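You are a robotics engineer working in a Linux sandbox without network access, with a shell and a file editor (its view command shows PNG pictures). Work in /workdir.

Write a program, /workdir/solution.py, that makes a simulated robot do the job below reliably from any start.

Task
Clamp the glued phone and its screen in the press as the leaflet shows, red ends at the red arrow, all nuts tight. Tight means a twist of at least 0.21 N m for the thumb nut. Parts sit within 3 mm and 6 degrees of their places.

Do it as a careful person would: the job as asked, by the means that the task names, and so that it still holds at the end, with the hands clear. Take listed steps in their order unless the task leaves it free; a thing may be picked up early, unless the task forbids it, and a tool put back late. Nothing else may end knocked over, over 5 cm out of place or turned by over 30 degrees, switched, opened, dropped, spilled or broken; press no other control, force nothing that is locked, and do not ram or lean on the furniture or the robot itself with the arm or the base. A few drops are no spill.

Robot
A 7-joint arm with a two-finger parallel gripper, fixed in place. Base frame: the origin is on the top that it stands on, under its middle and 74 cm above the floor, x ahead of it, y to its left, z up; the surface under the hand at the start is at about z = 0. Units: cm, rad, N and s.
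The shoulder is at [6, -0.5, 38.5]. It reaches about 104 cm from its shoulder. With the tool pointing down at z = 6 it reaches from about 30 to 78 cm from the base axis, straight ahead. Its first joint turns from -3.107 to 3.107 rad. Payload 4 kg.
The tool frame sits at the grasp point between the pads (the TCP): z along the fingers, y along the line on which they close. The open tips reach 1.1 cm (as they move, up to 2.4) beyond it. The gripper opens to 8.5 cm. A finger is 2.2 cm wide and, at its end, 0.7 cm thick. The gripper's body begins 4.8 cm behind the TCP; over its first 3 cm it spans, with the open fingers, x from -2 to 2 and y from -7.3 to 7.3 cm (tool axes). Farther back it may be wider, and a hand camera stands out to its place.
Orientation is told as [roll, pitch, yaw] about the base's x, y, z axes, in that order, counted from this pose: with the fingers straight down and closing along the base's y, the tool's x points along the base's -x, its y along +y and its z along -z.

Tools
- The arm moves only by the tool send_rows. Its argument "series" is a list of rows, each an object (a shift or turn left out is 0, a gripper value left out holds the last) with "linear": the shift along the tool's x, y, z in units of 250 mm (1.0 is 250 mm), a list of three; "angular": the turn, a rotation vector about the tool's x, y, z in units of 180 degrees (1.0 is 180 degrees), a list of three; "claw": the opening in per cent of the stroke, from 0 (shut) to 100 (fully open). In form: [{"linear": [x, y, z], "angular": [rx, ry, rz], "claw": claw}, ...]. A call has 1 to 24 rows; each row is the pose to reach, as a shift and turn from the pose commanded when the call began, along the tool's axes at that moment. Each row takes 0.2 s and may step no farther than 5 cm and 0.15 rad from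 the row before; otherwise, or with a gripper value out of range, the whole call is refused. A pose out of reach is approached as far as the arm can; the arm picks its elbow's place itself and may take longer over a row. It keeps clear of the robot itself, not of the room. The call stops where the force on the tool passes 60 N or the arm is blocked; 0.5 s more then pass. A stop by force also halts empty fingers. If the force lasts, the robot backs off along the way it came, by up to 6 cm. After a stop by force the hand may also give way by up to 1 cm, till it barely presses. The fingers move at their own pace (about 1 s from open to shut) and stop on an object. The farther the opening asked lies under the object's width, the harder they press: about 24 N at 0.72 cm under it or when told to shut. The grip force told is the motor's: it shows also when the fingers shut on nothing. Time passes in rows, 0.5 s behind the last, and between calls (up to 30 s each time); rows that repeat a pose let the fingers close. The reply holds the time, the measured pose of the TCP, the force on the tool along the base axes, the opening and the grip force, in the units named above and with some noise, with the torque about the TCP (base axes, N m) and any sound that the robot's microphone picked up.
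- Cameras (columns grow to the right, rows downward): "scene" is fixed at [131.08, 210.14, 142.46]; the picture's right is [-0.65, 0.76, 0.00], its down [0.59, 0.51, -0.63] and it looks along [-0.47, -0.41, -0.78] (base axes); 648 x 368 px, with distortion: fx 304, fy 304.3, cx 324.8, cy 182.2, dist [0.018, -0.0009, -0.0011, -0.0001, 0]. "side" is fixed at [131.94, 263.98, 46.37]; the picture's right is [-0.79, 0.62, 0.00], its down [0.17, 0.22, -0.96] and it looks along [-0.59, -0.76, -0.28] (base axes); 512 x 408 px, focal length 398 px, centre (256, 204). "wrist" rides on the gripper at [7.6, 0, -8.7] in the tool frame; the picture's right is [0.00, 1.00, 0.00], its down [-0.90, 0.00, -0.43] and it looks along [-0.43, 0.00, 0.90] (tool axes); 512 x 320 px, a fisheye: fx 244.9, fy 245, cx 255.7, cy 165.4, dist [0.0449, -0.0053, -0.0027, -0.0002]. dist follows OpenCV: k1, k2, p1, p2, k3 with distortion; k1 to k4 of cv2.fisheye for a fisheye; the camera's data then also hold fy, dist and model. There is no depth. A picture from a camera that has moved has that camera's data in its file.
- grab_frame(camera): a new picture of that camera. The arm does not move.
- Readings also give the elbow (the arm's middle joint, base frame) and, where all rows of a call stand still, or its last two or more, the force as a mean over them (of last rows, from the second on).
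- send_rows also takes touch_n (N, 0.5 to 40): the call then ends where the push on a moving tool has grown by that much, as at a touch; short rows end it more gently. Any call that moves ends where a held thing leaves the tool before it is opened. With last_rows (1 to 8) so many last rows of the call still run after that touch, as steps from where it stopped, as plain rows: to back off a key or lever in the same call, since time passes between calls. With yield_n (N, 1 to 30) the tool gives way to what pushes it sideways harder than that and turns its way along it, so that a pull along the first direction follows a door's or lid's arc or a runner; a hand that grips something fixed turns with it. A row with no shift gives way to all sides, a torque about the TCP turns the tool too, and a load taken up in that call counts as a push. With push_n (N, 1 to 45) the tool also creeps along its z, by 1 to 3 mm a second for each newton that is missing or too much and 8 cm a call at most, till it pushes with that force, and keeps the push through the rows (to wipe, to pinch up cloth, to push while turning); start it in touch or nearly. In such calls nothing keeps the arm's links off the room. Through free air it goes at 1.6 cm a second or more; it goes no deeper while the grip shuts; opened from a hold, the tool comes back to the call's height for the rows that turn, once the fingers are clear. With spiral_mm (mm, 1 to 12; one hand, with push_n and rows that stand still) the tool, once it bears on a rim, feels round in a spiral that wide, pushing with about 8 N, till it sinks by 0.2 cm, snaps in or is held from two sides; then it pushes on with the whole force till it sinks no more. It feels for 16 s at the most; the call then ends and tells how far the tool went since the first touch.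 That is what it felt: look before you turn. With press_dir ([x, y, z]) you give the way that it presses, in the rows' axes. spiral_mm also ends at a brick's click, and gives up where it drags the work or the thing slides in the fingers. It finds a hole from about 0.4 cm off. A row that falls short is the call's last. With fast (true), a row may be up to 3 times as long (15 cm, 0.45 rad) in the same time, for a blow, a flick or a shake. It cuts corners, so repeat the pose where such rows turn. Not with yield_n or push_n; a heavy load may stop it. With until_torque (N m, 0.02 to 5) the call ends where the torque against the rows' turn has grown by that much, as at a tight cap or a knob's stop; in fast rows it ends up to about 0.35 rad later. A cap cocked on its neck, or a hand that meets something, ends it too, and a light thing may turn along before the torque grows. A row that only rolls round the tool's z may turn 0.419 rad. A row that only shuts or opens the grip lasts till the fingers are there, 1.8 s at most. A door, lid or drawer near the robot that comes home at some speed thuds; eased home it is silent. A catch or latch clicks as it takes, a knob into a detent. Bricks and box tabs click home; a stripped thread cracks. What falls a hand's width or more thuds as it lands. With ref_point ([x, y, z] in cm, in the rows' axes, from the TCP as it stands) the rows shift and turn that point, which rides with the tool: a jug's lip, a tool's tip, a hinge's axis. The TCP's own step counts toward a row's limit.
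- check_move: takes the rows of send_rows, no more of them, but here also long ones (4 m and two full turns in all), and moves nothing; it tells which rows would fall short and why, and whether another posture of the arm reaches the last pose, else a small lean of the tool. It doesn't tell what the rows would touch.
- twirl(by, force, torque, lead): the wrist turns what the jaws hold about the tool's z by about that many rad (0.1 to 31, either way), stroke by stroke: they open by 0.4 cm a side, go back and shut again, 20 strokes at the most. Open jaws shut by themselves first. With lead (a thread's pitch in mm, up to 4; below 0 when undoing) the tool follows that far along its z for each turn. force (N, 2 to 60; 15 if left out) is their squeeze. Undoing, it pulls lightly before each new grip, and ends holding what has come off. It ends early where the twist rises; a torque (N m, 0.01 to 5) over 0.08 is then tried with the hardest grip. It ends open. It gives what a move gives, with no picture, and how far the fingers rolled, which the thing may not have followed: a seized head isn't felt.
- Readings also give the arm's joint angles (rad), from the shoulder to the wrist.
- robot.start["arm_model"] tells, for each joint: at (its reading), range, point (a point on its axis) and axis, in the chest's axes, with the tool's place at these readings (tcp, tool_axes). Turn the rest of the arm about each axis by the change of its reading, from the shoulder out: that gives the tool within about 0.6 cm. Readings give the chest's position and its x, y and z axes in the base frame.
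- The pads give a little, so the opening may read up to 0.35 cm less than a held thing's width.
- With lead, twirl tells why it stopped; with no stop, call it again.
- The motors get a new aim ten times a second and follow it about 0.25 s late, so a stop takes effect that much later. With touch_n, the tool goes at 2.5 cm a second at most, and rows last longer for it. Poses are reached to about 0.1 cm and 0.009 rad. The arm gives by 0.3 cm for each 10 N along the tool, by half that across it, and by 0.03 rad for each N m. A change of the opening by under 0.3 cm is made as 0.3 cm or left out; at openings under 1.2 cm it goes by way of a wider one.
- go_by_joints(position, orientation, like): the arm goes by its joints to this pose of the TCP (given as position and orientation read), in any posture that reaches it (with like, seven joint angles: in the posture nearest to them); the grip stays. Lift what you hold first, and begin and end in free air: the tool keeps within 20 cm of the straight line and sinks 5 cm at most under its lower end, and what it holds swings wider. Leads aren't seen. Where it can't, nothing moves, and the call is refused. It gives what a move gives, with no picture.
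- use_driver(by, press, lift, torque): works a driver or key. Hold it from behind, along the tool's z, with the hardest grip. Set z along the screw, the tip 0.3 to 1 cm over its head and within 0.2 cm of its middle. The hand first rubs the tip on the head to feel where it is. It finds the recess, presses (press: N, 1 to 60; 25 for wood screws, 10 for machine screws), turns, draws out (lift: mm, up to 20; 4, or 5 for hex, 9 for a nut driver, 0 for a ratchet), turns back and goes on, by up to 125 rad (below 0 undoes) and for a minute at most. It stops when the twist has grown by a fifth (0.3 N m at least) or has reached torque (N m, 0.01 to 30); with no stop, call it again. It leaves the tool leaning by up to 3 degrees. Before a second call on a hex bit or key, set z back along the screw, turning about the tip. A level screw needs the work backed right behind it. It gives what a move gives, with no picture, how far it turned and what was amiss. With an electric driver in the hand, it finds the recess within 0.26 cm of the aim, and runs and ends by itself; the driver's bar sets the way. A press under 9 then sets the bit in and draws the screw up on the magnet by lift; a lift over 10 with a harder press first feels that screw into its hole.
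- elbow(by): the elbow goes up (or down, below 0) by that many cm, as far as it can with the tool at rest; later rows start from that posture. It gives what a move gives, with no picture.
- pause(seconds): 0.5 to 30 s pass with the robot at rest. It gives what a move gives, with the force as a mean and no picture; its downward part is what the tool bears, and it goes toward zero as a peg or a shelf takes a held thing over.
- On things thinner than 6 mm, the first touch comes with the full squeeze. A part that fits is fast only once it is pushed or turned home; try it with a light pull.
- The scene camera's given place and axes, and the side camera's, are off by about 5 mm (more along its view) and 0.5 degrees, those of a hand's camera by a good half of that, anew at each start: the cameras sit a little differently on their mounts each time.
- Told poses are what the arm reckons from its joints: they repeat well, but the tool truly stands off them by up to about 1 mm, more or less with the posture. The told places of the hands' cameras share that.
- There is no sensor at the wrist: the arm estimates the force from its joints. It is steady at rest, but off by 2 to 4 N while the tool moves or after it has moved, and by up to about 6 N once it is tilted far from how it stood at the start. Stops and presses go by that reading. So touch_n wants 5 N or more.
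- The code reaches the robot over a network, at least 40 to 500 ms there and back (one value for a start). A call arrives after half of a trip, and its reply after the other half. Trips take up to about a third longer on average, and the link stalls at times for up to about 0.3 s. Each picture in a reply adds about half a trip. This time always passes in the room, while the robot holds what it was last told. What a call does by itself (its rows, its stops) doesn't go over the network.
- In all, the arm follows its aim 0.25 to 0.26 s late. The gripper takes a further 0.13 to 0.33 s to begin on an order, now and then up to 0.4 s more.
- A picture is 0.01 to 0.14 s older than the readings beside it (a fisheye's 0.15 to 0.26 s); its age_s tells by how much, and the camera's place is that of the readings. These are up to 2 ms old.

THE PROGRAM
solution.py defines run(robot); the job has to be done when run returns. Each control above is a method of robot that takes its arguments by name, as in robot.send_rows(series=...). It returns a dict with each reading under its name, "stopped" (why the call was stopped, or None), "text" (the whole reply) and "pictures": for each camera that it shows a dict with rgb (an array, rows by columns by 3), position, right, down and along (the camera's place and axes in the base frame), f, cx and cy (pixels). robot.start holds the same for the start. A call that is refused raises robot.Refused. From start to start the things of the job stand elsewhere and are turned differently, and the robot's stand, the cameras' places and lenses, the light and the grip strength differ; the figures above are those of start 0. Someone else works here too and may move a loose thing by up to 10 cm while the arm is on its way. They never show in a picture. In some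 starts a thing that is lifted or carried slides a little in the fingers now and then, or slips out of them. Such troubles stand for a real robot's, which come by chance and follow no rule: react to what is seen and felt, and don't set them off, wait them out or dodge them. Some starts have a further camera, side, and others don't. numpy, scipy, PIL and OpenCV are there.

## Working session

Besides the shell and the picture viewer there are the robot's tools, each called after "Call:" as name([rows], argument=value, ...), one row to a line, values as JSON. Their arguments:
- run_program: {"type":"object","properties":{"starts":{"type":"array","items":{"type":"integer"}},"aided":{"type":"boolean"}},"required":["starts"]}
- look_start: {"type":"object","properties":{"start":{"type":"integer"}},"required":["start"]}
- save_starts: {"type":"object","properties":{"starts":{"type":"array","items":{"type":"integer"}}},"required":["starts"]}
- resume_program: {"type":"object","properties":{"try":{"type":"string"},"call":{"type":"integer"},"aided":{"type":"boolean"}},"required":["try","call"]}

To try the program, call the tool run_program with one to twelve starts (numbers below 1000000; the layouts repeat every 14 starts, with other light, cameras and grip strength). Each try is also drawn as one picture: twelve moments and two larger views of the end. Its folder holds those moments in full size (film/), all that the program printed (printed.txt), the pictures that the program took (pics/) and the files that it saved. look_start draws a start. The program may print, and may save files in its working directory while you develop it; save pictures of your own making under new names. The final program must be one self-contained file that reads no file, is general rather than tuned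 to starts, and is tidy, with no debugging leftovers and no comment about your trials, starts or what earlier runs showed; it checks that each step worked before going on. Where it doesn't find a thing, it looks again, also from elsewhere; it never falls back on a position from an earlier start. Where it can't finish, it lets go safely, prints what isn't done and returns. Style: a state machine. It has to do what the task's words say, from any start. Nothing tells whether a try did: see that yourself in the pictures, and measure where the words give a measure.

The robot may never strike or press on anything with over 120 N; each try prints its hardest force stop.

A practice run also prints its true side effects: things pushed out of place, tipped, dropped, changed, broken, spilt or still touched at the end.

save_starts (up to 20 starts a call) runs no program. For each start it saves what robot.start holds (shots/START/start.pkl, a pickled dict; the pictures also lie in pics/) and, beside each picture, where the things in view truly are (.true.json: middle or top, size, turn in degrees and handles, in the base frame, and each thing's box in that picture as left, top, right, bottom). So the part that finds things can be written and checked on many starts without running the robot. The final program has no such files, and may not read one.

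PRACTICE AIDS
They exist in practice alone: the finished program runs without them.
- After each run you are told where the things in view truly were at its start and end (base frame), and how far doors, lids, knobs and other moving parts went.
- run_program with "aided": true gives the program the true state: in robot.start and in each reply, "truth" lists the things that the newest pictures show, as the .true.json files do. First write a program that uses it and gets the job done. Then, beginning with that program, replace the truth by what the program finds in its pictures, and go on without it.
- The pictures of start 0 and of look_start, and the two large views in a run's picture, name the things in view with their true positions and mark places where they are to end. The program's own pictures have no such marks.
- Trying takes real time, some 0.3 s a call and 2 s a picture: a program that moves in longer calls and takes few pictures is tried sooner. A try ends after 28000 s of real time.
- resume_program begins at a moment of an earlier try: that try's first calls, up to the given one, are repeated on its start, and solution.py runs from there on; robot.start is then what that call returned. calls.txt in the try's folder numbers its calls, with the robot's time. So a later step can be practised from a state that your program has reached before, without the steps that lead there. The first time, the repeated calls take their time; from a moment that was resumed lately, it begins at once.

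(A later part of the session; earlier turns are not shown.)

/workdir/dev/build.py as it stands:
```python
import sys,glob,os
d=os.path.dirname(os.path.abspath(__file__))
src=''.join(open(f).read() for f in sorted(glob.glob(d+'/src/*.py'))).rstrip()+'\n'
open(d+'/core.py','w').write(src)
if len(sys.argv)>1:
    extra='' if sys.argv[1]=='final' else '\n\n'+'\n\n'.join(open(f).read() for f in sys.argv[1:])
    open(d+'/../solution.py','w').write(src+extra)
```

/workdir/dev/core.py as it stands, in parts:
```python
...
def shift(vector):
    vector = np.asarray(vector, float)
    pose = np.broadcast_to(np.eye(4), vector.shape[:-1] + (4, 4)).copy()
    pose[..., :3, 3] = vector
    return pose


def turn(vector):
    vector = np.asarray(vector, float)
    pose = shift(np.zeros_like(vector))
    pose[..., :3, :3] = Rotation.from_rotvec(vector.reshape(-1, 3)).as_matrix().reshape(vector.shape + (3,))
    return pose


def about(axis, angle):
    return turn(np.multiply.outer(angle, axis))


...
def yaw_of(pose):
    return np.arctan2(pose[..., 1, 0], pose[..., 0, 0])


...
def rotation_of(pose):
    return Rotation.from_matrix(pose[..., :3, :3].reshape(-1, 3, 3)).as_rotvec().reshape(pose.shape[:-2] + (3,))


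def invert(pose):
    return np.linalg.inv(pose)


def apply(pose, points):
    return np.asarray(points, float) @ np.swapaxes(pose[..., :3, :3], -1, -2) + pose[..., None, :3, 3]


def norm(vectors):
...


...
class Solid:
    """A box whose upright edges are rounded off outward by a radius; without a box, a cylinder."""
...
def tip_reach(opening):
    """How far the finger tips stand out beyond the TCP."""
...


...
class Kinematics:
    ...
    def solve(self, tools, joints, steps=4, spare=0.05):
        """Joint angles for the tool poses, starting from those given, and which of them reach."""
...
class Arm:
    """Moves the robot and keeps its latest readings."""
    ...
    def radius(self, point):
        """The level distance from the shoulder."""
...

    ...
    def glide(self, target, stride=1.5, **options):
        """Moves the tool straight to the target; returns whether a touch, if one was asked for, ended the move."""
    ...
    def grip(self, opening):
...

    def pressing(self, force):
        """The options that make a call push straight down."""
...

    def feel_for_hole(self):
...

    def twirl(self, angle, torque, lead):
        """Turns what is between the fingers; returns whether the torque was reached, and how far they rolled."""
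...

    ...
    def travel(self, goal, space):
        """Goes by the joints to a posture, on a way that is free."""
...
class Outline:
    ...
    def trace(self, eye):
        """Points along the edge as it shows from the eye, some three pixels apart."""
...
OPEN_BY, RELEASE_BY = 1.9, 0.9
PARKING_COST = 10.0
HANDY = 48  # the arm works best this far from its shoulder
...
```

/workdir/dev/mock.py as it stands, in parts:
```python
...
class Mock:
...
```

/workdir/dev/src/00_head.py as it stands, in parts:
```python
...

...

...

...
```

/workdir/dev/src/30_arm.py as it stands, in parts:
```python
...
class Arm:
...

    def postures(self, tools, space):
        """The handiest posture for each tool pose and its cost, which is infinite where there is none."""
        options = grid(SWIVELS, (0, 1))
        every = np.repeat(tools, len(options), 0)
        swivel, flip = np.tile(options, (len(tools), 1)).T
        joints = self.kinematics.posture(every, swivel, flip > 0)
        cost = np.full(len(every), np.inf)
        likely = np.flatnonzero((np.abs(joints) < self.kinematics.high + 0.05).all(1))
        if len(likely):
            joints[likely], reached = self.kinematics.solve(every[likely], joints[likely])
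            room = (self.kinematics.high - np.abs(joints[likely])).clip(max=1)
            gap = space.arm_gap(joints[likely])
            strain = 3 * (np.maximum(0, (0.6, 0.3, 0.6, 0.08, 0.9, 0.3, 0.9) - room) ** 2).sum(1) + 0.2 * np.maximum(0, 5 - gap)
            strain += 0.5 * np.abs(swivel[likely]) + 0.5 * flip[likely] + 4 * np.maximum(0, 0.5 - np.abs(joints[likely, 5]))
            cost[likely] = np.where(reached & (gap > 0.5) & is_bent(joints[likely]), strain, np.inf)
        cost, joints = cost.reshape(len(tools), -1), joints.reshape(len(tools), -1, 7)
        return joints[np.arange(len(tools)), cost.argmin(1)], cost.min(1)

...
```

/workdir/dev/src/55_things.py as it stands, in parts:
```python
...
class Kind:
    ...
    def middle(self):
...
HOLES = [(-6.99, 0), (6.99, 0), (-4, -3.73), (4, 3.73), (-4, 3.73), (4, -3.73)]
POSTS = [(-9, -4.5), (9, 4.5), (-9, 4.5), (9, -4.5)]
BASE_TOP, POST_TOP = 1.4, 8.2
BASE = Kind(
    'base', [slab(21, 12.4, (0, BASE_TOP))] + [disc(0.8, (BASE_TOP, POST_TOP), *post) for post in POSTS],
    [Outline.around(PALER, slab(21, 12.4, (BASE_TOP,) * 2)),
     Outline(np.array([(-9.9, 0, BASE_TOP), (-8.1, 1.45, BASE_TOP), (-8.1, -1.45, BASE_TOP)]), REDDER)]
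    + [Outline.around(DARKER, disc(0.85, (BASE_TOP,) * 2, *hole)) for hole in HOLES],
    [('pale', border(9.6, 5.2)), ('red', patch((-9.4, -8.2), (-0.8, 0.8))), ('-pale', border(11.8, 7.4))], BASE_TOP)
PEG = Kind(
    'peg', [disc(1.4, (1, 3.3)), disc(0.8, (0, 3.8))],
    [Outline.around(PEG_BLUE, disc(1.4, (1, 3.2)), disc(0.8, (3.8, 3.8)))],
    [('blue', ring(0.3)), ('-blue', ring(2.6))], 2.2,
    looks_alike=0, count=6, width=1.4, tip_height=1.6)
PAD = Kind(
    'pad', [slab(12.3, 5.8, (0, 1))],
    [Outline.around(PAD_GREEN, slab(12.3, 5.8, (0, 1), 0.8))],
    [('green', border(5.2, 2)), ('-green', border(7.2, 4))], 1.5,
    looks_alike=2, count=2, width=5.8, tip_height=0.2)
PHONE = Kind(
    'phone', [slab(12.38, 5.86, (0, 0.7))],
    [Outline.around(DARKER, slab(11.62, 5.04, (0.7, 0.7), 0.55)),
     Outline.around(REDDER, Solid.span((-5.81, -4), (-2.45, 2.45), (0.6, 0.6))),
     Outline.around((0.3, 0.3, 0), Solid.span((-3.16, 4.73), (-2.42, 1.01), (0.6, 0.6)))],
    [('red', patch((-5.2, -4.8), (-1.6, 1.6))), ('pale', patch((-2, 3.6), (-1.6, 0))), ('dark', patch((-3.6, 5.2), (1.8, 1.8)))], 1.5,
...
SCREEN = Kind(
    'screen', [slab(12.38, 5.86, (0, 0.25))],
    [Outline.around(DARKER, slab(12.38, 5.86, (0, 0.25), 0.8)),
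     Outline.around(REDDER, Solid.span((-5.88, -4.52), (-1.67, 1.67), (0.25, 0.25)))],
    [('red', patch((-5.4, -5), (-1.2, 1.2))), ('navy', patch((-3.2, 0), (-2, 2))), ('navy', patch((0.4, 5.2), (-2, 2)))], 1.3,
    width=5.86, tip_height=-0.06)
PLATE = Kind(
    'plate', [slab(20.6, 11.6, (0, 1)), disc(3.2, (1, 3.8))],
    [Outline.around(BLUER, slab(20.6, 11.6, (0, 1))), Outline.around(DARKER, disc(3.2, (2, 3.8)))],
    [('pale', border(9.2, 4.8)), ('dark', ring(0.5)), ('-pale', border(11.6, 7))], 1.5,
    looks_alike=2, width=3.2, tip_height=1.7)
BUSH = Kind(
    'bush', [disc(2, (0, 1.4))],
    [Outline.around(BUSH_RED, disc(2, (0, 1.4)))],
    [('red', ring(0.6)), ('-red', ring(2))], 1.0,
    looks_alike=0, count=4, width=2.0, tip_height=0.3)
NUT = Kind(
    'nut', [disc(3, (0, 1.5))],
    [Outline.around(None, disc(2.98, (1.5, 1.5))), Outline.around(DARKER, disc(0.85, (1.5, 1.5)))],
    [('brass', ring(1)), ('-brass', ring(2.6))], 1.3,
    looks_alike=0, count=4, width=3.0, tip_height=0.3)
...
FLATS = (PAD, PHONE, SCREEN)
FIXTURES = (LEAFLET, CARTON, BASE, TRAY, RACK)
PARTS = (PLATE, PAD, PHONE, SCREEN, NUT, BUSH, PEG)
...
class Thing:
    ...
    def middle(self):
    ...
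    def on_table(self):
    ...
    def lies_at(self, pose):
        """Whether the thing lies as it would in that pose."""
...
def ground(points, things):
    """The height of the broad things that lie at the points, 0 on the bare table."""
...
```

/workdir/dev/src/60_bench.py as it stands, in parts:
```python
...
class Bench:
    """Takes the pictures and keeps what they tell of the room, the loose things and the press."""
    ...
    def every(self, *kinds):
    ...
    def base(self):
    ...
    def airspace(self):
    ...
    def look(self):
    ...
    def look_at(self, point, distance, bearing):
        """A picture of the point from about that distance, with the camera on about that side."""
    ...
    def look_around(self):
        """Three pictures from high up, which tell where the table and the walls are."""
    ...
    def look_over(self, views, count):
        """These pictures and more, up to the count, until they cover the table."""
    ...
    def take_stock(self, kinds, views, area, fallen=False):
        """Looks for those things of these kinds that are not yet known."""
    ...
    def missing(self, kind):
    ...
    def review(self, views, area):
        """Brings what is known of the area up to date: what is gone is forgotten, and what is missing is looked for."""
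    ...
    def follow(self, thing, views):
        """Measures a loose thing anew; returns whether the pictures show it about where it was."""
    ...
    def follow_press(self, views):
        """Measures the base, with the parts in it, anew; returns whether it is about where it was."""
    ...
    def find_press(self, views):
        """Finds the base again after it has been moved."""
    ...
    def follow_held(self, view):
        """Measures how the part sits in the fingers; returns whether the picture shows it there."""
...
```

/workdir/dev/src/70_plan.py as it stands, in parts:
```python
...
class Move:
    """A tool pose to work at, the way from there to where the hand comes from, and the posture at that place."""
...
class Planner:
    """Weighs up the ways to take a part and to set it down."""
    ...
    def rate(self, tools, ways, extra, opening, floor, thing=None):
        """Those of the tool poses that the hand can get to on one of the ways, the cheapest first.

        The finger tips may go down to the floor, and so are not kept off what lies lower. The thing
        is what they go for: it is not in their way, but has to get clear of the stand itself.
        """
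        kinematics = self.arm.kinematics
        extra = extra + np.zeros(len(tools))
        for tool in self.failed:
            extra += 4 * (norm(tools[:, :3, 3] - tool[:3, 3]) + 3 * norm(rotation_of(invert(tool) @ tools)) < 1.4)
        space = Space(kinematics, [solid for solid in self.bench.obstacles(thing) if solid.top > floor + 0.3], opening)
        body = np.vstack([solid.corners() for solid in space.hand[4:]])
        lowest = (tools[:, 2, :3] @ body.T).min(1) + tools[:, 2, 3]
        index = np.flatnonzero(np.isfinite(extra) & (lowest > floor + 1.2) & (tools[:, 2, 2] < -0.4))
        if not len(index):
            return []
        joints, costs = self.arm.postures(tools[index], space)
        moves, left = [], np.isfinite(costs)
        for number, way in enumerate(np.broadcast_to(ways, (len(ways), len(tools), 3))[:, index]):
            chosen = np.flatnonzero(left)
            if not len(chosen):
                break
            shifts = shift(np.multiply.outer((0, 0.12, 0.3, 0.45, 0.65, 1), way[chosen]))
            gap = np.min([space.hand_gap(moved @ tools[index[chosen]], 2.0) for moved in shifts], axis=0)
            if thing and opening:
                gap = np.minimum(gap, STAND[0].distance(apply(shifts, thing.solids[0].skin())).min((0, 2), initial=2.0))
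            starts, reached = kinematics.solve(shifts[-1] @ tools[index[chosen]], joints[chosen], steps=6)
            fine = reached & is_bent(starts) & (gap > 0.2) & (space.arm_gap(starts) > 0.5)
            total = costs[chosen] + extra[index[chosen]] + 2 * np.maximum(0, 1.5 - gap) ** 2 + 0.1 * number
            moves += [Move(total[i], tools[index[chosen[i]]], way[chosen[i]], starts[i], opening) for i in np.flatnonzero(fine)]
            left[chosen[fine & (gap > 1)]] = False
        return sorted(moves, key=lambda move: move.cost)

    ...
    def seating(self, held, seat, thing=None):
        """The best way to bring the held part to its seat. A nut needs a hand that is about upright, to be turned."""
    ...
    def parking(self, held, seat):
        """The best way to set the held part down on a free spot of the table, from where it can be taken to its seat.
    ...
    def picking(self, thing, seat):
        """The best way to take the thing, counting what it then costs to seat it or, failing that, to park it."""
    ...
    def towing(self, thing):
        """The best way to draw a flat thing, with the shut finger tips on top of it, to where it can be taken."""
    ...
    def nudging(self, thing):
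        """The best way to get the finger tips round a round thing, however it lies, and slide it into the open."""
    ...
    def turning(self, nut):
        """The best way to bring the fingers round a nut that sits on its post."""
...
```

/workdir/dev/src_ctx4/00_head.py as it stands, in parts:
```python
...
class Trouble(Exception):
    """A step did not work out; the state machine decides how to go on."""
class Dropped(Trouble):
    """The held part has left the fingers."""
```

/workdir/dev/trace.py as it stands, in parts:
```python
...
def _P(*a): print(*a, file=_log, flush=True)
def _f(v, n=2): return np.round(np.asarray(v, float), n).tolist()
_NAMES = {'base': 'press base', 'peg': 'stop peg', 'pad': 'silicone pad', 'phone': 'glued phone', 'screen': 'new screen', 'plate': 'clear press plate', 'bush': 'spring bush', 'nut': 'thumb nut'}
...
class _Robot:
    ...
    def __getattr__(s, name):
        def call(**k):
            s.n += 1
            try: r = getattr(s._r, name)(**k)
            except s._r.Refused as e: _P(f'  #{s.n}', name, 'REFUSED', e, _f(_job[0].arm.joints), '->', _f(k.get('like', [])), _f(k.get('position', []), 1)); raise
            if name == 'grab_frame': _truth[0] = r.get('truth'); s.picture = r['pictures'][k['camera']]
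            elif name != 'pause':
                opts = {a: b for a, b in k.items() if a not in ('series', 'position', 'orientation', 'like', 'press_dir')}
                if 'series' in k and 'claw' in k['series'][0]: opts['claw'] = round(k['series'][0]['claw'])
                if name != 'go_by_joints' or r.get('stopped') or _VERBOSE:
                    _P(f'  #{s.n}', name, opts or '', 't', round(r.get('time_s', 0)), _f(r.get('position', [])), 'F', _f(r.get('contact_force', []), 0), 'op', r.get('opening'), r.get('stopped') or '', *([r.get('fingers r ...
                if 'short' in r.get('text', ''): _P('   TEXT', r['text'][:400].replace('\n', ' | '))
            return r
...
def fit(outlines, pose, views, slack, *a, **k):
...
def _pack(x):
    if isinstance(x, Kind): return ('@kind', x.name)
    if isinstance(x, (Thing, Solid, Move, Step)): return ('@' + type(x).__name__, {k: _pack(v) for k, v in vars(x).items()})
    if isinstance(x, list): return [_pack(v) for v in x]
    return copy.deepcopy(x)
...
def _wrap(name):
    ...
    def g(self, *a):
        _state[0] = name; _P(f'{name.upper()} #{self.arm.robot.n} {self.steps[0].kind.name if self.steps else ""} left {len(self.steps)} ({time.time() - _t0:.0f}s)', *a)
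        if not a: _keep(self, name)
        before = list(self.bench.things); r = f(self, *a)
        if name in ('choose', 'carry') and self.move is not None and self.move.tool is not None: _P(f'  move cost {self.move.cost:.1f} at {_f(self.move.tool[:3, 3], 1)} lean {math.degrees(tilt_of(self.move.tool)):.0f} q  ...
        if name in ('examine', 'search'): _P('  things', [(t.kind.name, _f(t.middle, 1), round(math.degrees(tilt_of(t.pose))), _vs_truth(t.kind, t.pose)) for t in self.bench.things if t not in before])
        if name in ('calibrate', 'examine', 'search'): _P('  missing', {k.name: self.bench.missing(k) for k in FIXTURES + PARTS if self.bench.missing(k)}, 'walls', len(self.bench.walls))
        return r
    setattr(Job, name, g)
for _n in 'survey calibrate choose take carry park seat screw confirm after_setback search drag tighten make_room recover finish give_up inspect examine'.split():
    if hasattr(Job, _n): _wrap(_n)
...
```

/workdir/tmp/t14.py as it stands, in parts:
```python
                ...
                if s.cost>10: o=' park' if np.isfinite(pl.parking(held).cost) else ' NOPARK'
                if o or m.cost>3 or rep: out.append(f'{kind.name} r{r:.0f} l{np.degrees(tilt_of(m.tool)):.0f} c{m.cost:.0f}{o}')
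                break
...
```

```bash
cd /workdir && cat > dev/src/80_job.py <<'EOF'
# ---------------------------------------------------------------------------- the job

THREAD_PITCH = 1.25  # mm
SNUG, TIGHT = 0.1, 0.3  # N m; tight is safely over the 0.21 asked for
NUT_HOME = 7.0  # a nut that is hard to turn with its underside lower than this bears on its bush
PATIENCE = 70  # so many states may pass without a step being done


@dataclass
class Step:
    """A part goes to a seat in the base's frame; from the entry height on, pegs, posts or a hole guide it."""
    kind: Kind
    seat: np.ndarray
    entry: float


def leaflet_steps():
    layers = ((PAD, 1.4), (PHONE, 2.4), (SCREEN, 3.1), (PAD, 3.35))
    return ([Step(PEG, shift([x, y, 0.4]), BASE_TOP) for x, y in HOLES]
            + [Step(kind, shift(Z * height), 4.2) for kind, height in layers]
            + [Step(PLATE, shift(Z * 4.35), POST_TOP)]
            + [Step(BUSH, shift([x, y, 5.35]), POST_TOP) for x, y in POSTS]
            + [Step(NUT, shift([x, y, 7.5]), POST_TOP) for x, y in POSTS])


class Job:
    """The state machine. Each state is a method that returns the next one, or None at the end."""

    def __init__(self, robot):
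        self.arm = Arm(robot)
        self.bench = Bench(self.arm)
        self.planner = Planner(self.arm, self.bench)
        self.steps = leaflet_steps()
        self.views = []  # the pictures of the survey
        self.part = None  # the loose part that is being fetched
        self.move = Move()  # where the hand works, or is to work next
        self.exit = None  # where the hand has to go back to before it may travel
        self.doubts = []  # places that have to be looked at before the work goes on
        self.turnings = []  # the nuts to be turned next, each with its torque
        self.rounds = []  # for each round of tightening, the most that a nut was turned
        self.effort = 0

    def run(self):
        state = self.survey
        while state:
            self.effort += 1
            try:
                state = state() if self.effort < PATIENCE else self.give_up()
            except (Trouble, self.arm.robot.Refused) as trouble:
                state = self.after_setback(trouble)

    def after_setback(self, trouble):
        print(f'Setback: {trouble}.')
        if isinstance(trouble, Dropped):
            self.bench.held = None
            self.doubts.append(self.arm.pose[:3, 3])
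        elif self.move:
            self.doubts.append(self.move.tool[:3, 3])
            if not isinstance(trouble, Moved):
                self.planner.failed.append(self.move.tool)
        self.move = Move()
        return self.recover

    @property
    def step(self):
        return self.steps[0]

    def seat_of(self, part):
        """The seat that the part is to go to now; None if it is not its turn."""
        return self.step.seat if self.steps and part.kind is self.step.kind else None

    def step_done(self):
        self.effort, self.planner.failed = 0, []
        return self.choose

    def approach(self):
        """Travels to where the way to the planned work begins."""
        self.arm.travel(self.move.joints, self.bench.airspace())
        self.exit = self.arm.pose[:3, 3]

    def back_out(self):
        if self.exit is not None:
            self.arm.glide(shift(self.exit - self.arm.pose[:3, 3]) @ self.arm.pose, 1.0)
        self.exit = None

    def advance(self, target):
        if self.arm.glide(target, 0.5, touch_n=10):
            raise Trouble('the hand met something on its way')

    def sight(self, views):
        """Measures the part that the hand is going for; returns whether it still lies as the plan has it."""
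        part, planned = self.part, copy.copy(self.part)
        if not (self.bench.follow(part, views[-1:]) and self.bench.follow(part, views)):
            raise Moved(f'the {part.kind.name} is not where it was')
        return norm(part.middle - planned.middle) < 1.2 and norm(rotation_of(invert(planned.pose) @ part.pose)) < 0.3

    def sees_hold(self, view):
        """Whether the picture shows how the part sits in the fingers."""
        kind = self.bench.held.kind
        if self.arm.opening < kind.width - 0.6:
            raise Dropped(f'the {kind.name} has left the fingers')
        return self.bench.follow_held(view)

    def let_go(self):
        kind, self.bench.held = self.bench.held.kind, None
        self.arm.grip(kind.width + RELEASE_BY)
        self.back_out()

    # ---- finding things

    def survey(self):
        """Looks the table over from high up, for the room and the large things."""
        arm, bench = self.arm, self.bench
        arm.glide(shift(Z * max(0, 38 - arm.pose[2, 3])) @ arm.pose)
        self.views = bench.look_over(bench.look_around(), 11)
        bench.calibrate(self.views)
        bench.take_stock(FIXTURES, self.views, bench.table)
        return self.calibrate

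    def calibrate(self):
        """Measures the base and the camera from close by, and then finds the parts in all the pictures."""
        bench = self.bench
        close = [bench.look_at(bench.base.middle, distance, yaw_of(bench.base.pose) + side * math.pi / 2)
                 for side, distance in enumerate((30, 20, 22, 20))]
        bench.calibrate(close)
        bench.take_stock(FIXTURES + PARTS, self.views + close, bench.table)
        self.views = []
        return self.search if any(bench.missing(kind) for kind in PARTS) else self.choose

    def search(self):
        """Looks the whole table over again, from other places, for what is missing."""
        bench = self.bench
        self.effort += 10
        views = bench.look_over([], 8)
        if not bench.follow_press(views):
            bench.find_press(views)
        bench.take_stock(FIXTURES, views, bench.table)
        bench.take_stock(PARTS, views, bench.table, fallen=True)
        return self.choose

    def recover(self):
        """Backs away from where something went wrong; what the hand still holds is then set aside."""
        if self.views or not self.bench.every(BASE):
            self.bench.things, self.effort = [], self.effort + 10
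            return self.survey
        if self.exit is not None and not self.bench.held:
            self.arm.grip(max(self.arm.opening, self.part.kind.width + RELEASE_BY))
        try:
            self.back_out()
        finally:
            self.exit = None
        if self.bench.held:
            return self.park
        return self.choose if self.doubts else self.search

    def examine(self):
        """Looks closely at a place in doubt, from three sides."""
        bench, place, self.move = self.bench, self.doubts.pop() * (1, 1, 0), Move()
        bearing = math.atan2(*(place - self.arm.kinematics.shoulder)[1::-1])
        views = [bench.look_at(place, distance, bearing + side) for distance, side in ((26, -1.2), (36, 0), (26, 1.2))]
        bench.review(views, Solid(shift(place), (22, 22, 20)))
        return self.choose

    # ---- fetching a part

    def choose(self):
        """Picks the part for the next step and a way to take it. What has strayed into the press comes first."""
        bench, planner = self.bench, self.planner
        if self.doubts:
            return self.examine
        if self.turnings:
            return self.reach_nut
        if not self.steps:
            return self.tighten
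        for part in bench.every(self.step.kind):
            if part.kind is not NUT and part.lies_at(bench.base.pose @ self.step.seat):
                bench.things.remove(part)
                bench.seated.append(Thing(part.kind, self.steps.pop(0).seat))
                return self.step_done()
        strays = [part for part in bench.every(*PARTS) if ground(part.middle[None], [bench.base])[0] > 0]
        parts = sorted(strays or bench.every(self.step.kind), key=lambda part: abs(self.arm.radius(part.middle) - HANDY))
        if not parts:
            return self.search
        for self.part in parts:
            self.move = planner.picking(self.part, self.seat_of(self.part))
            if self.move:
                return self.take
        for self.part in parts:
            self.move = planner.towing(self.part) if self.part.kind in FLATS else planner.nudging(self.part)
            if self.move:
                return self.drag
        self.doubts.append(self.part.middle)
        self.effort += 15
        raise Trouble(f'there is no way to take the {self.part.kind.name}')

    def drag(self):
        """Draws a part that cannot be taken where it lies to a better place: a flat one by its top, others by their sides."""
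        arm, part, move = self.arm, self.part, self.move
        touch = invert(part.pose) @ move.tool
        arm.grip(move.opening)
        self.approach()
        if not self.sight([self.bench.look()]):
            self.back_out()
            return self.choose
        self.advance(shift(0.1 * move.way) @ part.pose @ touch)
        if part.kind in FLATS:
            if not arm.glide(shift(-0.6 * Z) @ part.pose @ touch, 0.15, touch_n=5):
                raise Trouble(f'the finger tips do not feel the {part.kind.name}')
            arm.glide(shift(move.pull) @ arm.pose, 0.4, **arm.pressing(7))
        else:
            self.advance(part.pose @ touch)
            arm.grip(part.kind.width - 0.3)
            self.advance(shift(move.pull + 0.1 * Z) @ arm.pose)
            arm.grip(move.opening)
        arm.glide(shift(Z) @ arm.pose)
        self.exit = self.exit + move.pull
        self.back_out()
        self.doubts.append(part.middle + move.pull)
        return self.choose

    def take(self):
        """Closes in on the part, measuring it twice on the way, grips it and lifts it."""
        arm, bench, part, move = self.arm, self.bench, self.part, self.move
        grasp = invert(part.pose) @ move.tool
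        arm.grip(move.opening)
        self.approach()
        views = []
        for share in (0.4, 0.15):
            views.append(bench.look())
            if not self.sight(views):
                self.back_out()
                return self.choose
            self.advance(shift(share * move.way) @ part.pose @ grasp)
        target = part.pose @ grasp
        arm.glide(target, 0.3, touch_n=8)
        if norm(arm.pose[:3, 3] - target[:3, 3]) > 0.35:
            raise Trouble('the fingers met something')
        arm.grip(part.kind.width - 1.0)
        if abs(arm.opening - part.kind.width + 0.1) > 0.35:
            raise Trouble(f'the fingers missed the {part.kind.name}')
        bench.things.remove(part)
        bench.held = Thing(part.kind, invert(grasp))
        self.back_out()
        return self.carry

    def carry(self):
        """Brings the part over its seat, if this grip allows that."""
        held = self.bench.held
        if not self.sees_hold(self.bench.look()) or self.seat_of(held) is None:
            return self.park
        self.move = self.planner.seating(held, self.step.seat)
        if self.move.cost > PARKING_COST:
            return self.park
        self.approach()
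        return self.seat

    def park(self):
        """Sets the part down on the table, to be taken anew from there."""
        arm, bench, held = self.arm, self.bench, self.bench.held
        self.move = self.planner.parking(held, self.seat_of(held))
        if not self.move:
            self.effort += 15
            raise Trouble(f'there is no place to set the {held.kind.name} down')
        goal = self.move.tool @ held.pose
        self.approach()
        self.sees_hold(bench.look())
        self.advance(shift(Z) @ goal @ invert(held.pose))
        arm.glide(shift(-0.1 * Z) @ goal @ invert(held.pose), 0.15, touch_n=6)
        bench.things.append(Thing(held.kind, arm.pose @ held.pose).on_table())
        self.let_go()
        return self.choose

    # ---- putting it in the press

    def seat(self):
        """Lowers the part to its seat, measuring it and the base twice on the way."""
        arm, bench, step, held = self.arm, self.bench, self.step, self.bench.held
        goal, planned = invert(bench.base.pose) @ self.move.tool @ held.pose, held.middle

        def tool_at(height):
            return shift(Z * height) @ bench.base.pose @ goal @ invert(held.pose)

        def is_down():
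            return arm.pose[2, 3] - tool_at(0)[2, 3] < 0.3

        entry = step.entry - step.seat[2, 3]
        for clearance in (1.0, 0.5):
            view = bench.look()
            if not self.sees_hold(view) or norm(held.middle - planned) > 0.4:
                self.back_out()
                return self.carry
            if not bench.follow_press([view]):
                raise Trouble('the base is not where it was')
            self.advance(tool_at(entry + clearance))
        arm.glide(tool_at(0.05 if step.kind in FLATS else -0.2), 0.15, touch_n=6 if step.kind.is_round else 10)
        if step.kind.is_round and not is_down():
            arm.feel_for_hole()
        self.sees_hold(bench.look())
        if not is_down():
            raise Trouble(f'the {step.kind.name} does not go down to its seat')
        if step.kind is NUT:
            bench.held = None
            bench.seated.append(Thing(NUT, self.steps.pop(0).seat))
            self.turnings.append((bench.seated[-1], SNUG))
            return self.screw
        self.let_go()
        return self.confirm

    def confirm(self):
        """Checks that the part has stayed in its seat."""
        bench, view = self.bench, self.bench.look()
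        bench.follow_press([view])
        part = Thing(self.step.kind, bench.base.pose @ self.step.seat)
        bench.things.append(part)
        if not (bench.follow(part, [view]) and part.lies_at(bench.base.pose @ self.step.seat)):
            raise Trouble(f'the {part.kind.name} does not show in its seat')
        return self.choose

    # ---- the nuts

    def measure_nut(self, nut):
        """Measures how far down its post the nut is, which is posed in the base's frame."""
        bench, view = self.bench, self.bench.look()
        bench.follow_press([view])
        pose, support = fit(NUT.outlines[:1], bench.base.pose @ nut.pose, [view], (0.05, 0.05, 0.4, 0, 0, 0), reach=0.5)
        if support < 0.5:
            raise Trouble('the nut is not on its post')
        nut.pose = shift(Z * ((invert(bench.base.pose) @ pose)[2, 3] - nut.pose[2, 3])) @ nut.pose

    def round_nut(self, nut):
        """The tool's pose with the fingers round the nut: leaning as planned, and rolled as it is now."""
        upright = self.move.tool @ about(Z, yaw_of(invert(self.move.tool) @ self.arm.pose))
        tips = apply(upright, [tip_reach(NUT.width) * Z])[0]
        return shift((self.bench.base.pose @ nut.pose)[:3, 3] + NUT.tip_height * Z - tips) @ upright

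    def reach_nut(self):
        """Brings the open fingers round the nut that is to be turned."""
        nut = self.turnings[0][0]
        self.move = self.planner.turning(Thing(NUT, self.bench.base.pose @ nut.pose))
        if not self.move:
            raise Trouble('a nut is out of reach')
        self.arm.grip(self.move.opening)
        self.approach()
        self.measure_nut(nut)
        self.advance(self.round_nut(nut))
        return self.screw

    def screw(self):
        """Turns the nut by two turns at the most, until it takes the torque."""
        nut, torque = self.turnings[0]
        firm, rolled = self.arm.twirl(4 * math.pi, torque, THREAD_PITCH)
        self.measure_nut(nut)
        if self.rounds:
            self.rounds[-1] = max(self.rounds[-1], rolled)
        if firm and nut.pose[2, 3] < NUT_HOME:
            self.turnings.pop(0)
            self.back_out()
            return self.step_done()
        self.arm.glide(self.round_nut(nut), 0.3)
        return self.screw

    def tighten(self):
        """Has the nuts tightened crosswise, round after round, until none of them gives any more."""
        if self.rounds and (self.rounds[-1] < 0.7 or len(self.rounds) == 4):
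            return self.finish
        self.rounds.append(0.0)
        self.turnings = [(nut, TIGHT) for nut in self.bench.seated if nut.kind is NUT]
        return self.choose

    # ---- the end

    def finish(self):
        self.bench.look_at(self.bench.base.middle, 36, 0.0)
        print('Done: the press is assembled and all four nuts are tight.')

    def give_up(self):
        """Sets down what the hand holds, draws the hand back and says what is left to do."""
        arm, bench = self.arm, self.bench
        with contextlib.suppress(Trouble, arm.robot.Refused):
            self.back_out()
            if bench.held:
                self.park()
        with contextlib.suppress(Trouble, arm.robot.Refused):
            if bench.held:
                self.exit = arm.pose[:3, 3]
                arm.glide(shift(-arm.pose[2, 3] * Z) @ arm.pose, 0.3, touch_n=6)
                self.let_go()
        print('Not done:', ', '.join([step.kind.name for step in self.steps] + ['tightening the nuts']))


def run(robot):
    Job(robot).run()
EOF
python3 - <<'EOF'
def sub(path, old, new, n=1):
    s=open(path).read(); assert s.count(old)>=1, (path, old); assert n!=1 or s.count(old)==1, (path, old, s.count(old)); open(path,'w').write(s.replace(old,new))
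sub('/workdir/dev/src/00_head.py','''    """The held part has left the fingers."""
''','''    """The held part has left the fingers."""


class Moved(Trouble):
    """A part no longer lies where it was seen."""
''')
sub('/workdir/dev/trace.py',"if name in ('choose', 'carry') and self.move is not None and self.move.tool is not None:","if name in ('choose', 'carry', 'park', 'reach_nut') and self.move and getattr(r, '__name__', '') not in ('choose', 'examine', 'tighten', 'reach_nut', 'search'):")
sub('/workdir/dev/trace.py',"tighten make_room","tighten reach_nut")
sub('/workdir/dev/trace.py',"_f(r['ft_torque'])] if name == 'twirl'","_f(r['ft_torque']), _f(r['orientation'], 3), _f(r['joint angles'], 2)] if name == 'twirl'")
sub('/workdir/dev/trace.py',"def _f(v, n=2)","_said = []\ndef print(*a, **k):\n    import builtins\n    if 'file' in k or len(_said) < 8 or not str(a[0]).startswith('Setback'): builtins.print(*([str(a[0])[:60]] if str(a[0]).startswith('Setback') else a), **k)\n    if 'file' not in k: _said.append(a)\ndef _f(v, n=2)")
EOF
cat > dev/x_nuts.py <<'EOF'
NUT_HOME = 7.0
def _prepare(j):
    j.steps = j.steps[-4:]
    cal = j.calibrate
    def calibrate():
        cal()
        j.steps = sorted(j.steps, key=lambda s: j.arm.radius((j.bench.base.pose @ s.seat)[:3, 3]))[:1]
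        return j.choose
    j.calibrate = calibrate
    j.tighten = j.finish
PATIENCE = 16
EOF
python3 dev/build.py dev/trace.py dev/x_nuts.py && ./py tmp/t14.py "[4,5,6,7]"
```

```text
Traceback (most recent call last):
  File "/workdir/tmp/t14.py", line 24, in <module>
    if s.cost>10: o=' park' if np.isfinite(pl.parking(held).cost) else ' NOPARK'
                                           ~~~~~~~~~~^^^^^^
TypeError: Planner.parking() missing 1 required positional argument: 'seat'
```

```bash
cd /workdir && sed -i 's/pl.parking(held).cost) else/pl.parking(held,seat).cost) else/' tmp/t14.py && sed -i "s/if o or m.cost>3 or rep:/if o or m.cost>3 or rep or kind is NUT and tilt_of(m.tool)>.01:/" tmp/t14.py && (./py tmp/t14.py "[4,5,6,7]" & ./py tmp/t14.py "[0,1,2,13]"; wait)
```

```text
L 0  26s
L 4 phone r24 l24 c13 park; screen r26 l36 c16 park; nut r50 l2 c1; nut r43 l8 c3 31s
L 5 peg r10 l36 c4; nut r47 l4 c1 34s
L 1 pad at [77.2, 49.1, 1.4] yaw 144 tilt 8 tow [4.3, -0.4, 1.5] by [-4.0, -6.9, 0.0] l24 (17s); pad r82 l27 c2 51s
L 6 phone r20 l36 c7; screen r24 l36 c15 park; nut r52 l6 c2 41s
L 2 screen at [90.8, 41.8, 0.9] yaw 53 tilt 7 tow [-4.0, -0.2, 1.0] by [-4.5, 0.0, 0.0] l36 (20s); screen r91 l36 c3; bush r11 l36 c3 59s
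L 7 peg r79 l36 c4; nut r62 l2 c1 30s
L 13 peg r94 l48 c6; screen r32 l12 c4; plate r92 l48 c5 23s
```

Call:
run_program(starts=[4,6], aided=true)

```text
start 4: the program crashed; ended at 418 s after 94 calls; force stops 0; side effects: none; picture: runs/017_start4/film.png
truly, at the start (base frame, cm): press base middle [31.2, 18.4, 4.1], turned -127.0 degrees; silicone pad middle [-3.9, 47.0, 0.5], turned 62.0 degrees; glued phone middle [10.7, 23.5, 1.6], turned 0.0 degrees; new screen middle [-4.7, 23.6, 1.3], turned 0.0 degrees; silicone pad middle [10.8, 39.7, 1.2], turned -54.0 degrees; clear press plate middle [69.6, 43.3, 1.9], turned -28.0 degrees; stop peg middle [43.1, 41.3, 1.9], turned -154.0 degrees; stop peg middle [36.1, 46.4, 1.9], turned 106.0 degrees; spring bush middle [51.4, 32.0, 0.7], turned 133.0 degrees; spring bush middle [67.5, 24.6, 0.7], turned 36.0 degrees; spring bush middle [62.7, 26.6, 0.7], turned -37.0 degrees; thumb nut middle [17.4, 46.2, 0.8], turned -46.0 degrees; thumb nut middle [27.9, 37.1, 0.8], turned 161.0 degrees; thumb nut middle [23.2, 46.8, 0.8], turned -58.0 degrees; thumb nut middle [34.0, 42.0, 0.8], turned 17.0 degrees; press leaflet middle [32.8, 60.8, 13.3], turned -2.0 degrees
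truly, at the end (base frame, cm): press base middle [31.2, 18.4, 4.1], turned -127.0 degrees; silicone pad middle [-3.9, 47.0, 0.5], turned 62.0 degrees; glued phone middle [10.7, 23.5, 1.6], turned 0.0 degrees; new screen middle [-4.7, 23.6, 1.3], turned 0.0 degrees; silicone pad middle [10.8, 39.7, 1.2], turned -54.0 degrees; clear press plate middle [69.6, 43.3, 1.9], turned -28.0 degrees; stop peg middle [43.1, 41.3, 1.9], turned -154.0 degrees; stop peg middle [69.6, 8.6, 1.9], turned -42.0 degrees; stop peg middle [36.1, 46.4, 1.9], turned 106.0 degrees; stop peg middle [63.8, 15.1, 1.9], turned 36.0 degrees; stop peg middle [49.7, 16.3, 1.9], turned 23.0 degrees; spring bush middle [54.1, 0.8, 0.7], turned -39.0 degrees; spring bush middle [51.4, 32.0, 0.7], turned 133.0 degrees; spring bush middle [67.5, 24.6, 0.7], turned 36.0 degrees; spring bush middle [62.7, 26.6, 0.7], turned -37.0 degrees; thumb nut middle [22.1, 13.9, 7.6], turned 118.0 degrees
Done: the press is assembled and all four nuts are tight.
Traceback (most recent call last):
  File "solution.py", line 1959, in run
    pickle.dump(dict(start={k: v for k, v in r.start.items() if k != 'truth'}, states=_states), open('states.pkl', 'wb'))
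    ~~~~~~~~~~~^^^^^^^^^^^^^^^^^^^^^^^^^^^^^^^^^^^^^^^^^^^^^^^^^^^^^^^^^^^^^^^^^^^^^^^^^^^^^^^^^^^^^^^^^^^^^^^^^^^^^^^^^^
_pickle.PicklingError: Can't pickle <class '<run_path>.Thing'>: import of module '<run_path>' failed

start 6: the program ran to its end; ended at 232 s after 91 calls; force stops 0; side effects: none; picture: runs/017_start6/film.png
truly, at the start (base frame, cm): press base middle [37.5, -2.0, 4.1], turned -148.0 degrees; silicone pad middle [22.9, 32.1, 1.4], turned 8.0 degrees; glued phone middle [22.4, 11.3, 1.6], turned -51.0 degrees; new screen middle [12.7, 23.2, 1.3], turned -51.0 degrees; silicone pad middle [36.7, 23.7, 0.8], turned -164.0 degrees; clear press plate middle [70.7, -12.5, 1.9], turned -50.0 degrees; stop peg middle [51.5, -7.4, 1.9], turned 123.0 degrees; stop peg middle [29.3, -20.9, 1.9], turned -1.0 degrees; stop peg middle [43.5, -15.7, 1.9], turned -10.0 degrees; stop peg middle [45.0, -32.3, 1.9], turned -9.0 degrees; stop peg middle [42.6, -22.7, 1.9], turned 56.0 degrees; stop peg middle [34.3, -19.6, 1.9], turned -5.0 degrees; spring bush middle [63.3, -27.3, 0.7], turned -73.0 degrees; spring bush middle [67.9, -36.6, 0.7], turned 65.0 degrees; spring bush middle [59.8, -15.5, 0.7], turned 42.0 degrees; spring bush middle [66.4, -31.9, 0.7], turned -170.0 degrees
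truly, at the end (base frame, cm): press base middle [37.5, -2.0, 4.1], turned -148.0 degrees; silicone pad middle [22.9, 32.1, 1.4], turned 8.0 degrees; glued phone middle [22.4, 11.3, 1.6], turned -51.0 degrees; new screen middle [12.7, 23.2, 1.3], turned -51.0 degrees; silicone pad middle [36.7, 23.7, 0.8], turned -164.0 degrees; clear press plate middle [70.7, -12.5, 1.9], turned -50.0 degrees; spring bush middle [63.3, -27.3, 0.7], turned -73.0 degrees; spring bush middle [67.9, -36.6, 0.7], turned 65.0 degrees; spring bush middle [59.8, -15.5, 0.7], turned 42.0 degrees; spring bush middle [66.4, -31.9, 0.7], turned -170.0 degrees; thumb nut middle [44.2, 15.8, 0.8], turned 118.0 degrees; thumb nut middle [48.7, 11.1, 0.8], turned 58.0 degrees; thumb nut middle [57.7, 7.4, 0.8], turned 95.0 degrees; thumb nut middle [60.9, 3.2, 0.8], turned -47.0 degrees; press leaflet middle [66.0, 21.9, 13.3], turned -44.0 degrees; stacking board middle [21.0, 20.0, 0.6], turned -51.0 degrees
Setback: the nut is not where it was.
Setback: the held thing left the tool; the commanded pose is
Not done: nut, tightening the nuts
```

```bash
cd /workdir && sed -i 's/    if isinstance(x, list): return \[_pack(v) for v in x\]/    if isinstance(x, (list, tuple)): return [_pack(v) for v in x]/' dev/trace.py; ./lg 017_start4 CHOOSE; ./lg 017_start6 CHOOSE
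```

```text
CHOOSE #48 nut left 1 (97s)
  move cost 2.6 at [17.3,46.1,2.8] lean 8 q [1.4,0.8,0,1.6,0.2,0.8,0.8] 
TAKE #48 nut left 1 (100s)
  #49  {'claw': 58} t 144 [34.28,16.06,10.28] F [0,1,1] op 4.93 
  fit nut v12x1 s=1.00 d=[0.03,0.13,0] r=[0,0,0.6] z=-0.01 err [-0.01,-0.05,-0.06] yaw 0.0 tilt 0.0/0
  fit nut v12x1 s=1.00 d=[0,0,0] r=[0,0,0.6] z=-0.02 err [-0.01,-0.05,-0.07] yaw 0.0 tilt 0.0/0
  #55  {t10} t 156 [17.04,46.48,7.11] F [0,0,2] op 4.93 
  fit nut v13x1 s=0.98 d=[0.04,0.02,-0.01] r=[0,0,0.5] z=-0.02 err [0.02,-0.03,-0.07] yaw 0.0 tilt 0.0/0
  fit nut v13x2 s=0.99 d=[-0.01,-0.01,0] r=[0,0,1.2] z=-0.02 err [0.01,-0.04,-0.07] yaw 0.0 tilt 0.0/0
  #58  {t10} t 159 [17.23,46.25,4.35] F [0,1,3] op 4.93 
  #59  {t8} t 161 [17.36,46.31,2.7] F [-1,2,2] op 4.93 
  #60  {'claw': 23} t 162 [17.35,46.31,2.71] F [-1,1,2] op 3.01 
  #61   t 165 [16.77,46.62,13.66] F [3,1,-1] op 3.01 
CARRY #61 nut left 1 (121s)
  fit nut v14x1 s=0.85 d=[0.06,-0.04,-0.07] r=[0.2,0.3,0] z=10.81 err [0.14,-0.02,-0.14] yaw 0.0 tilt 0.3/0
  move cost 2.5 at [22.2,14.1,10.3] lean 8 q [0.3,0.7,-0.7,2.5,1.1,0.5,-0.7] 
SEAT #65 nut left 1 (127s)
  fit nut v15x1 s=0.88 d=[0,-0.04,-0.03] r=[-0.6,0.3,0] z=9.80 err [-0.07,-0.17,-0.15] yaw 0.0 tilt 0.8/0
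  fit base v15x1 s=1.00 d=[0.02,-0.07,-0.02] r=[0,0,0] z=-0.07 err [0,-0.14,-0.07] yaw -0.1 tilt 0.0/0
  #68  {t10} t 175 [22.21,14.01,11.96] F [0,1,2] op 3.01 
  fit nut v16x1 s=0.94 d=[0.01,-0.01,-0.01] r=[-0.3,0.2,0] z=9.10 err [-0.02,-0.1,-0.15] yaw 0.0 tilt 0.4/1
  fit base v16x1 s=1.00 d=[0.01,0.02,-0.01] r=[0,0,0] z=-0.08 err [0.01,-0.13,-0.08] yaw -0.2 tilt 0.0/0
  #71  {t10} t 177 [22.25,14.05,11.49] F [0,1,2] op 3.01 
  #72  {t6} t 179 [22.2,13.95,10.23] F [-2,0,-3] op 3.01 stopped in row 10: TOUCH
  fit nut v17x1 s=0.98 d=[-0.01,-0.05,0.03] r=[-0.6,0.3,0] z=7.46 err [-0.06,-0.15,-0.09] yaw 0.0 tilt 0.6/0
SCREW #74  left 0 (135s)
  #75 twirl {'by': 12.566370614359172,'force': 20,'torque': 0.1,'lead': 1.25} t 245 [22.26,14.07,10.32] F [0,0,1] op 4.53  12.566 5 [-0.2,-0.22,0.07] [0.007,0.134,1.175] [1.07,0.65,0.4,2.51,-0.92,0.24
  fit base v18x1 s=1.00 d=[-0.02,0.05,-0.01] r=[0,0,-0.1] z=-0.09 err [-0.01,-0.08,-0.09] yaw -0.2 tilt 0.0/0
  fit nut v18x1 s=0.72 d=[0,0,-0.21] r=[0,0,0] z=7.20 err [0.06,-0.02,-0.05] yaw 0.0 tilt 0.0/0
  #78   t 248 [22.29,14.15,9.75] F [0,1,2] op 4.53 
SCREW #78  left 0 (188s)
  #79 twirl {'by': 12.566370614359172,'force': 20,'torque': 0.1,'lead': 1.25} t 309 [22.24,14.05,9.59] F [0,0,1] op 4.19 the twist at the wrist rose to the torque asked for 6.877 5 [-0.24,-0.24,0.05] 
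  fit base v19x1 s=0.99 d=[0,-0.01,-0.01] r=[0,0,0] z=-0.10 err [-0.01,-0.09,-0.1] yaw -0.2 tilt 0.0/0
  fit nut v19x1 s=0.86 d=[-0.01,0.03,-0.14] r=[0,0,0] z=7.05 err [0.05,0,-0.1] yaw 0.0 tilt 0.0/0
  #82   t 311 [22.28,14.28,9.67] F [2,0,1] op 4.19 
SCREW #82  left 0 (236s)
  #83 twirl {'by': 12.566370614359172,'force': 20,'torque': 0.1,'lead': 1.25} t 394 [22.25,14.11,9.41] F [-1,0,0] op 4.25  12.566 7 [-0.09,-0.36,-0.05] [0.028,0.147,1.379] [1.11,0.7,0.43,2.5,-1.03,0.2
  fit base v20x1 s=0.99 d=[0,0.01,-0.01] r=[0,0,0] z=-0.10 err [-0.01,-0.08,-0.1] yaw -0.2 tilt 0.0/0
  fit nut v20x1 s=0.89 d=[-0.02,0.01,-0.24] r=[0,0,0] z=6.80 err [0.05,-0.01,-0.05] yaw 0.0 tilt 0.0/0
  #86   t 396 [22.3,14.16,9.4] F [0,0,0] op 4.25 
SCREW #86  left 0 (297s)
  #87 twirl {'by': 12.566370614359172,'force': 20,'torque': 0.1,'lead': 1.25} t 408 [22.29,14.09,9.36] F [0,1,1] op 4.4 the twist at the wrist rose to the torque asked for 0.489 2 [-0.43,-0.15,0.1] [-
  fit base v21x1 s=0.99 d=[0.02,-0.01,-0.01] r=[0,0,0] z=-0.11 err [0.01,-0.09,-0.11] yaw -0.2 tilt 0.0/0
  fit nut v21x1 s=0.80 d=[-0.01,0.03,-0.03] r=[0,0,0] z=6.76 err [0.07,-0.01,-0.09] yaw 0.0 tilt 0.0/0
  #90   t 411 [22.21,14.11,12.69] F [-1,0,-1] op 4.4 
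CHOOSE #90  left 0 (309s)
  move cost 2.5 at [22.2,14.1,10.3] lean 8 q [0.3,0.7,-0.7,2.5,1.1,0.5,-0.7] 
FINISH #90  left 0 (309s)
CHOOSE #47 nut left 1 (93s)
  move cost 2.0 at [53.7,-2.1,2.7] lean 6 q [0,0.8,0,1.6,0,0.8,0.3] 
TAKE #47 nut left 1 (97s)
  #48  {'claw': 58} t 134 [39.6,-5.18,10.32] F [0,1,-1] op 4.91 
  fit nut v12x1 s=0.99 d=[0.04,0.04,0] r=[0,0,-0.2] z=-0.02 err [-4.02,-9.52,-0.07] yaw 0.0 tilt 0.0/0
  fit nut v12x1 s=0.99 d=[0,0,0] r=[0,0,-0.2] z=-0.02 err [-4.02,-9.52,-0.07] yaw 0.0 tilt 0.0/0
  #54  {t10} t 146 [53.94,-2.06,7.17] F [1,1,1] op 4.91 
  fit nut v13x1 s=0.00 d=[0,0,0] r=[0,0,0] z=-0.02 err [-7.22,-5.32,-0.07] yaw 0.0 tilt 0.0/0
AFTER_SETBACK #56 nut left 1 (114s) the nut is not where it was
RECOVER #56 nut left 1 (114s)
  #57  {'claw': 58} t 149 [53.95,-2.06,7.2] F [1,1,2] op 4.91 
  #58   t 151 [54.34,-1.94,13.6] F [0,1,0] op 4.91 
CHOOSE #58 nut left 1 (115s)
EXAMINE #58 nut left 1 (115s)
  things [('nut',[60.8,3.2,0.7],0,'err [3.14,-4.19,-0.06] yaw 0.0 tilt 0.0/0')]
  missing {} walls 2
CHOOSE #67 nut left 1 (129s)
  move cost 2.2 at [54,14.9,2.7] lean 6 q [0.7,0.9,0.6,1.6,-0.4,0.9,-2.1] 
TAKE #67 nut left 1 (133s)
  #68  {'claw': 58} t 182 [52.39,-5.39,15.57] F [1,1,1] op 4.91 
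  fit nut v17x1 s=1.00 d=[-0.09,0.04,0] r=[0,0,0.5] z=-0.02 err [-0.07,0.02,-0.07] yaw 0.0 tilt 0.0/0
  fit nut v17x1 s=1.00 d=[0,0,0] r=[0,0,0.5] z=-0.02 err [-0.07,0.02,-0.07] yaw 0.0 tilt 0.0/0
  #73  {t10} t 199 [54.03,15.14,7.14] F [0,2,-1] op 4.91 
  fit nut v18x1 s=0.92 d=[0,0,0] r=[0,0,-0.6] z=-0.02 err [-0.07,0.01,-0.07] yaw 0.0 tilt 0.0/0
  fit nut v18x2 s=0.95 d=[0,0,0] r=[0,0,0] z=-0.03 err [-0.07,0.02,-0.08] yaw 0.0 tilt 0.0/0
  #76  {t10} t 202 [53.87,14.87,4.35] F [0,0,2] op 4.91 
  #77  {t8} t 204 [53.88,14.98,2.64] F [-1,0,2] op 4.91 
  #78  {'claw': 23} t 206 [53.88,14.99,2.64] F [-1,0,2] op 3.0 
  #79   t 209 [54.21,15.35,13.78] F [0,0,-1] op 3.0 
CARRY #79 nut left 1 (150s)
  fit nut v19x1 s=0.71 d=[-0.01,-0.02,-0.11] r=[-0.4,0.3,0] z=10.93 err [-0.04,0.06,-0.22] yaw 0.0 tilt 0.6/0
PARK #81 nut left 1 (152s)
  #82 go_by_joints  t 216 [43.36,15.76,9.44] F [1,0,1] op 2.03 the held thing left the tool
AFTER_SETBACK #82 nut left 1 (159s) the held thing left the tool
RECOVER #82 nut left 1 (159s)
CHOOSE #82 nut left 1 (159s)
EXAMINE #82 nut left 1 (159s)
  things [('nut',[44.2,15.8,0.7],0,'err [0,0.02,-0.07] yaw 0.0 tilt 0.0/0')]
  missing {} walls 2
CHOOSE #91 nut left 1 (171s)
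  move cost 2.2 at [48.7,11.1,2.7] lean 6 q [0.2,0.7,0,1.7,-0.1,0.7,-0.4] 
GIVE_UP #91 nut left 1 (176s)
```

```bash
cd /workdir && python3 - <<'EOF'
def sub(path, old, new, n=1):
    s=open(path).read(); assert s.count(old)>=1, (path, old); assert n!=1 or s.count(old)==1, (path, old, s.count(old)); open(path,'w').write(s.replace(old,new))
A='dev/src/30_arm.py'; P='dev/src/70_plan.py'; J='dev/src/80_job.py'
sub(A,"def postures(self, tools, space):","def postures(self, tools, space, spare=0.05):")
sub(A,"self.kinematics.solve(every[likely], joints[likely])","self.kinematics.solve(every[likely], joints[likely], spare=spare)")
sub(P,"""        kinematics = self.arm.kinematics
        extra = extra""","""        kinematics, spare = self.arm.kinematics, 0.05 if thing else 0.02  # a part that is still to be measured needs leeway
        extra = extra""")
sub(P,"self.arm.postures(tools[index], space)","self.arm.postures(tools[index], space, spare)")
sub(P,"joints[chosen], steps=6)","joints[chosen], 6, spare)")
sub(J,"SNUG, TIGHT = 0.1, 0.3","SNUG, TIGHT = 0.15, 0.3")
sub(J,"""        if firm and nut.pose[2, 3] < NUT_HOME:""","""        if nut.pose[2, 3] < NUT_HOME and (firm or torque == SNUG):""")
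sub(J,"NUT_HOME = 7.0  # a nut that is hard to turn with its underside lower than this bears on its bush","NUT_HOME = 6.9  # a nut whose underside is lower than this has about come down on its bush")
EOF
cat > dev/x_curve.py <<'EOF'
def _prepare(j):
    screw = j.screw; done = []
    def screw2():
        nut, torque = j.turnings[0]
        if torque == TIGHT and len(done) < 4:
            done.append(nut)
            for t in (0.1, 0.15, 0.2, 0.25):
                firm, rolled = j.arm.twirl(4 * math.pi, t, THREAD_PITCH); j.measure_nut(nut); j.arm.glide(j.round_nut(nut), 0.3)
        return screw()
    j.screw = screw2
    fin = j.finish
    def finish2():
        j.turnings = [(n, TIGHT) for n in sorted(done, key=lambda n: j.arm.radius((j.bench.base.pose @ n.pose)[:3, 3]))[:1]]
        nut = j.turnings[0][0]; j.reach_nut()
        for t in (0.35, 0.4, 0.45, 0.5):
            firm, rolled = j.arm.twirl(1.5, t, THREAD_PITCH); j.measure_nut(nut); j.arm.glide(j.round_nut(nut), 0.3)
        j.back_out()
        return fin()
    j.finish = finish2
EOF
python3 dev/build.py dev/trace.py dev/x_curve.py
```

```text
(no output)
```

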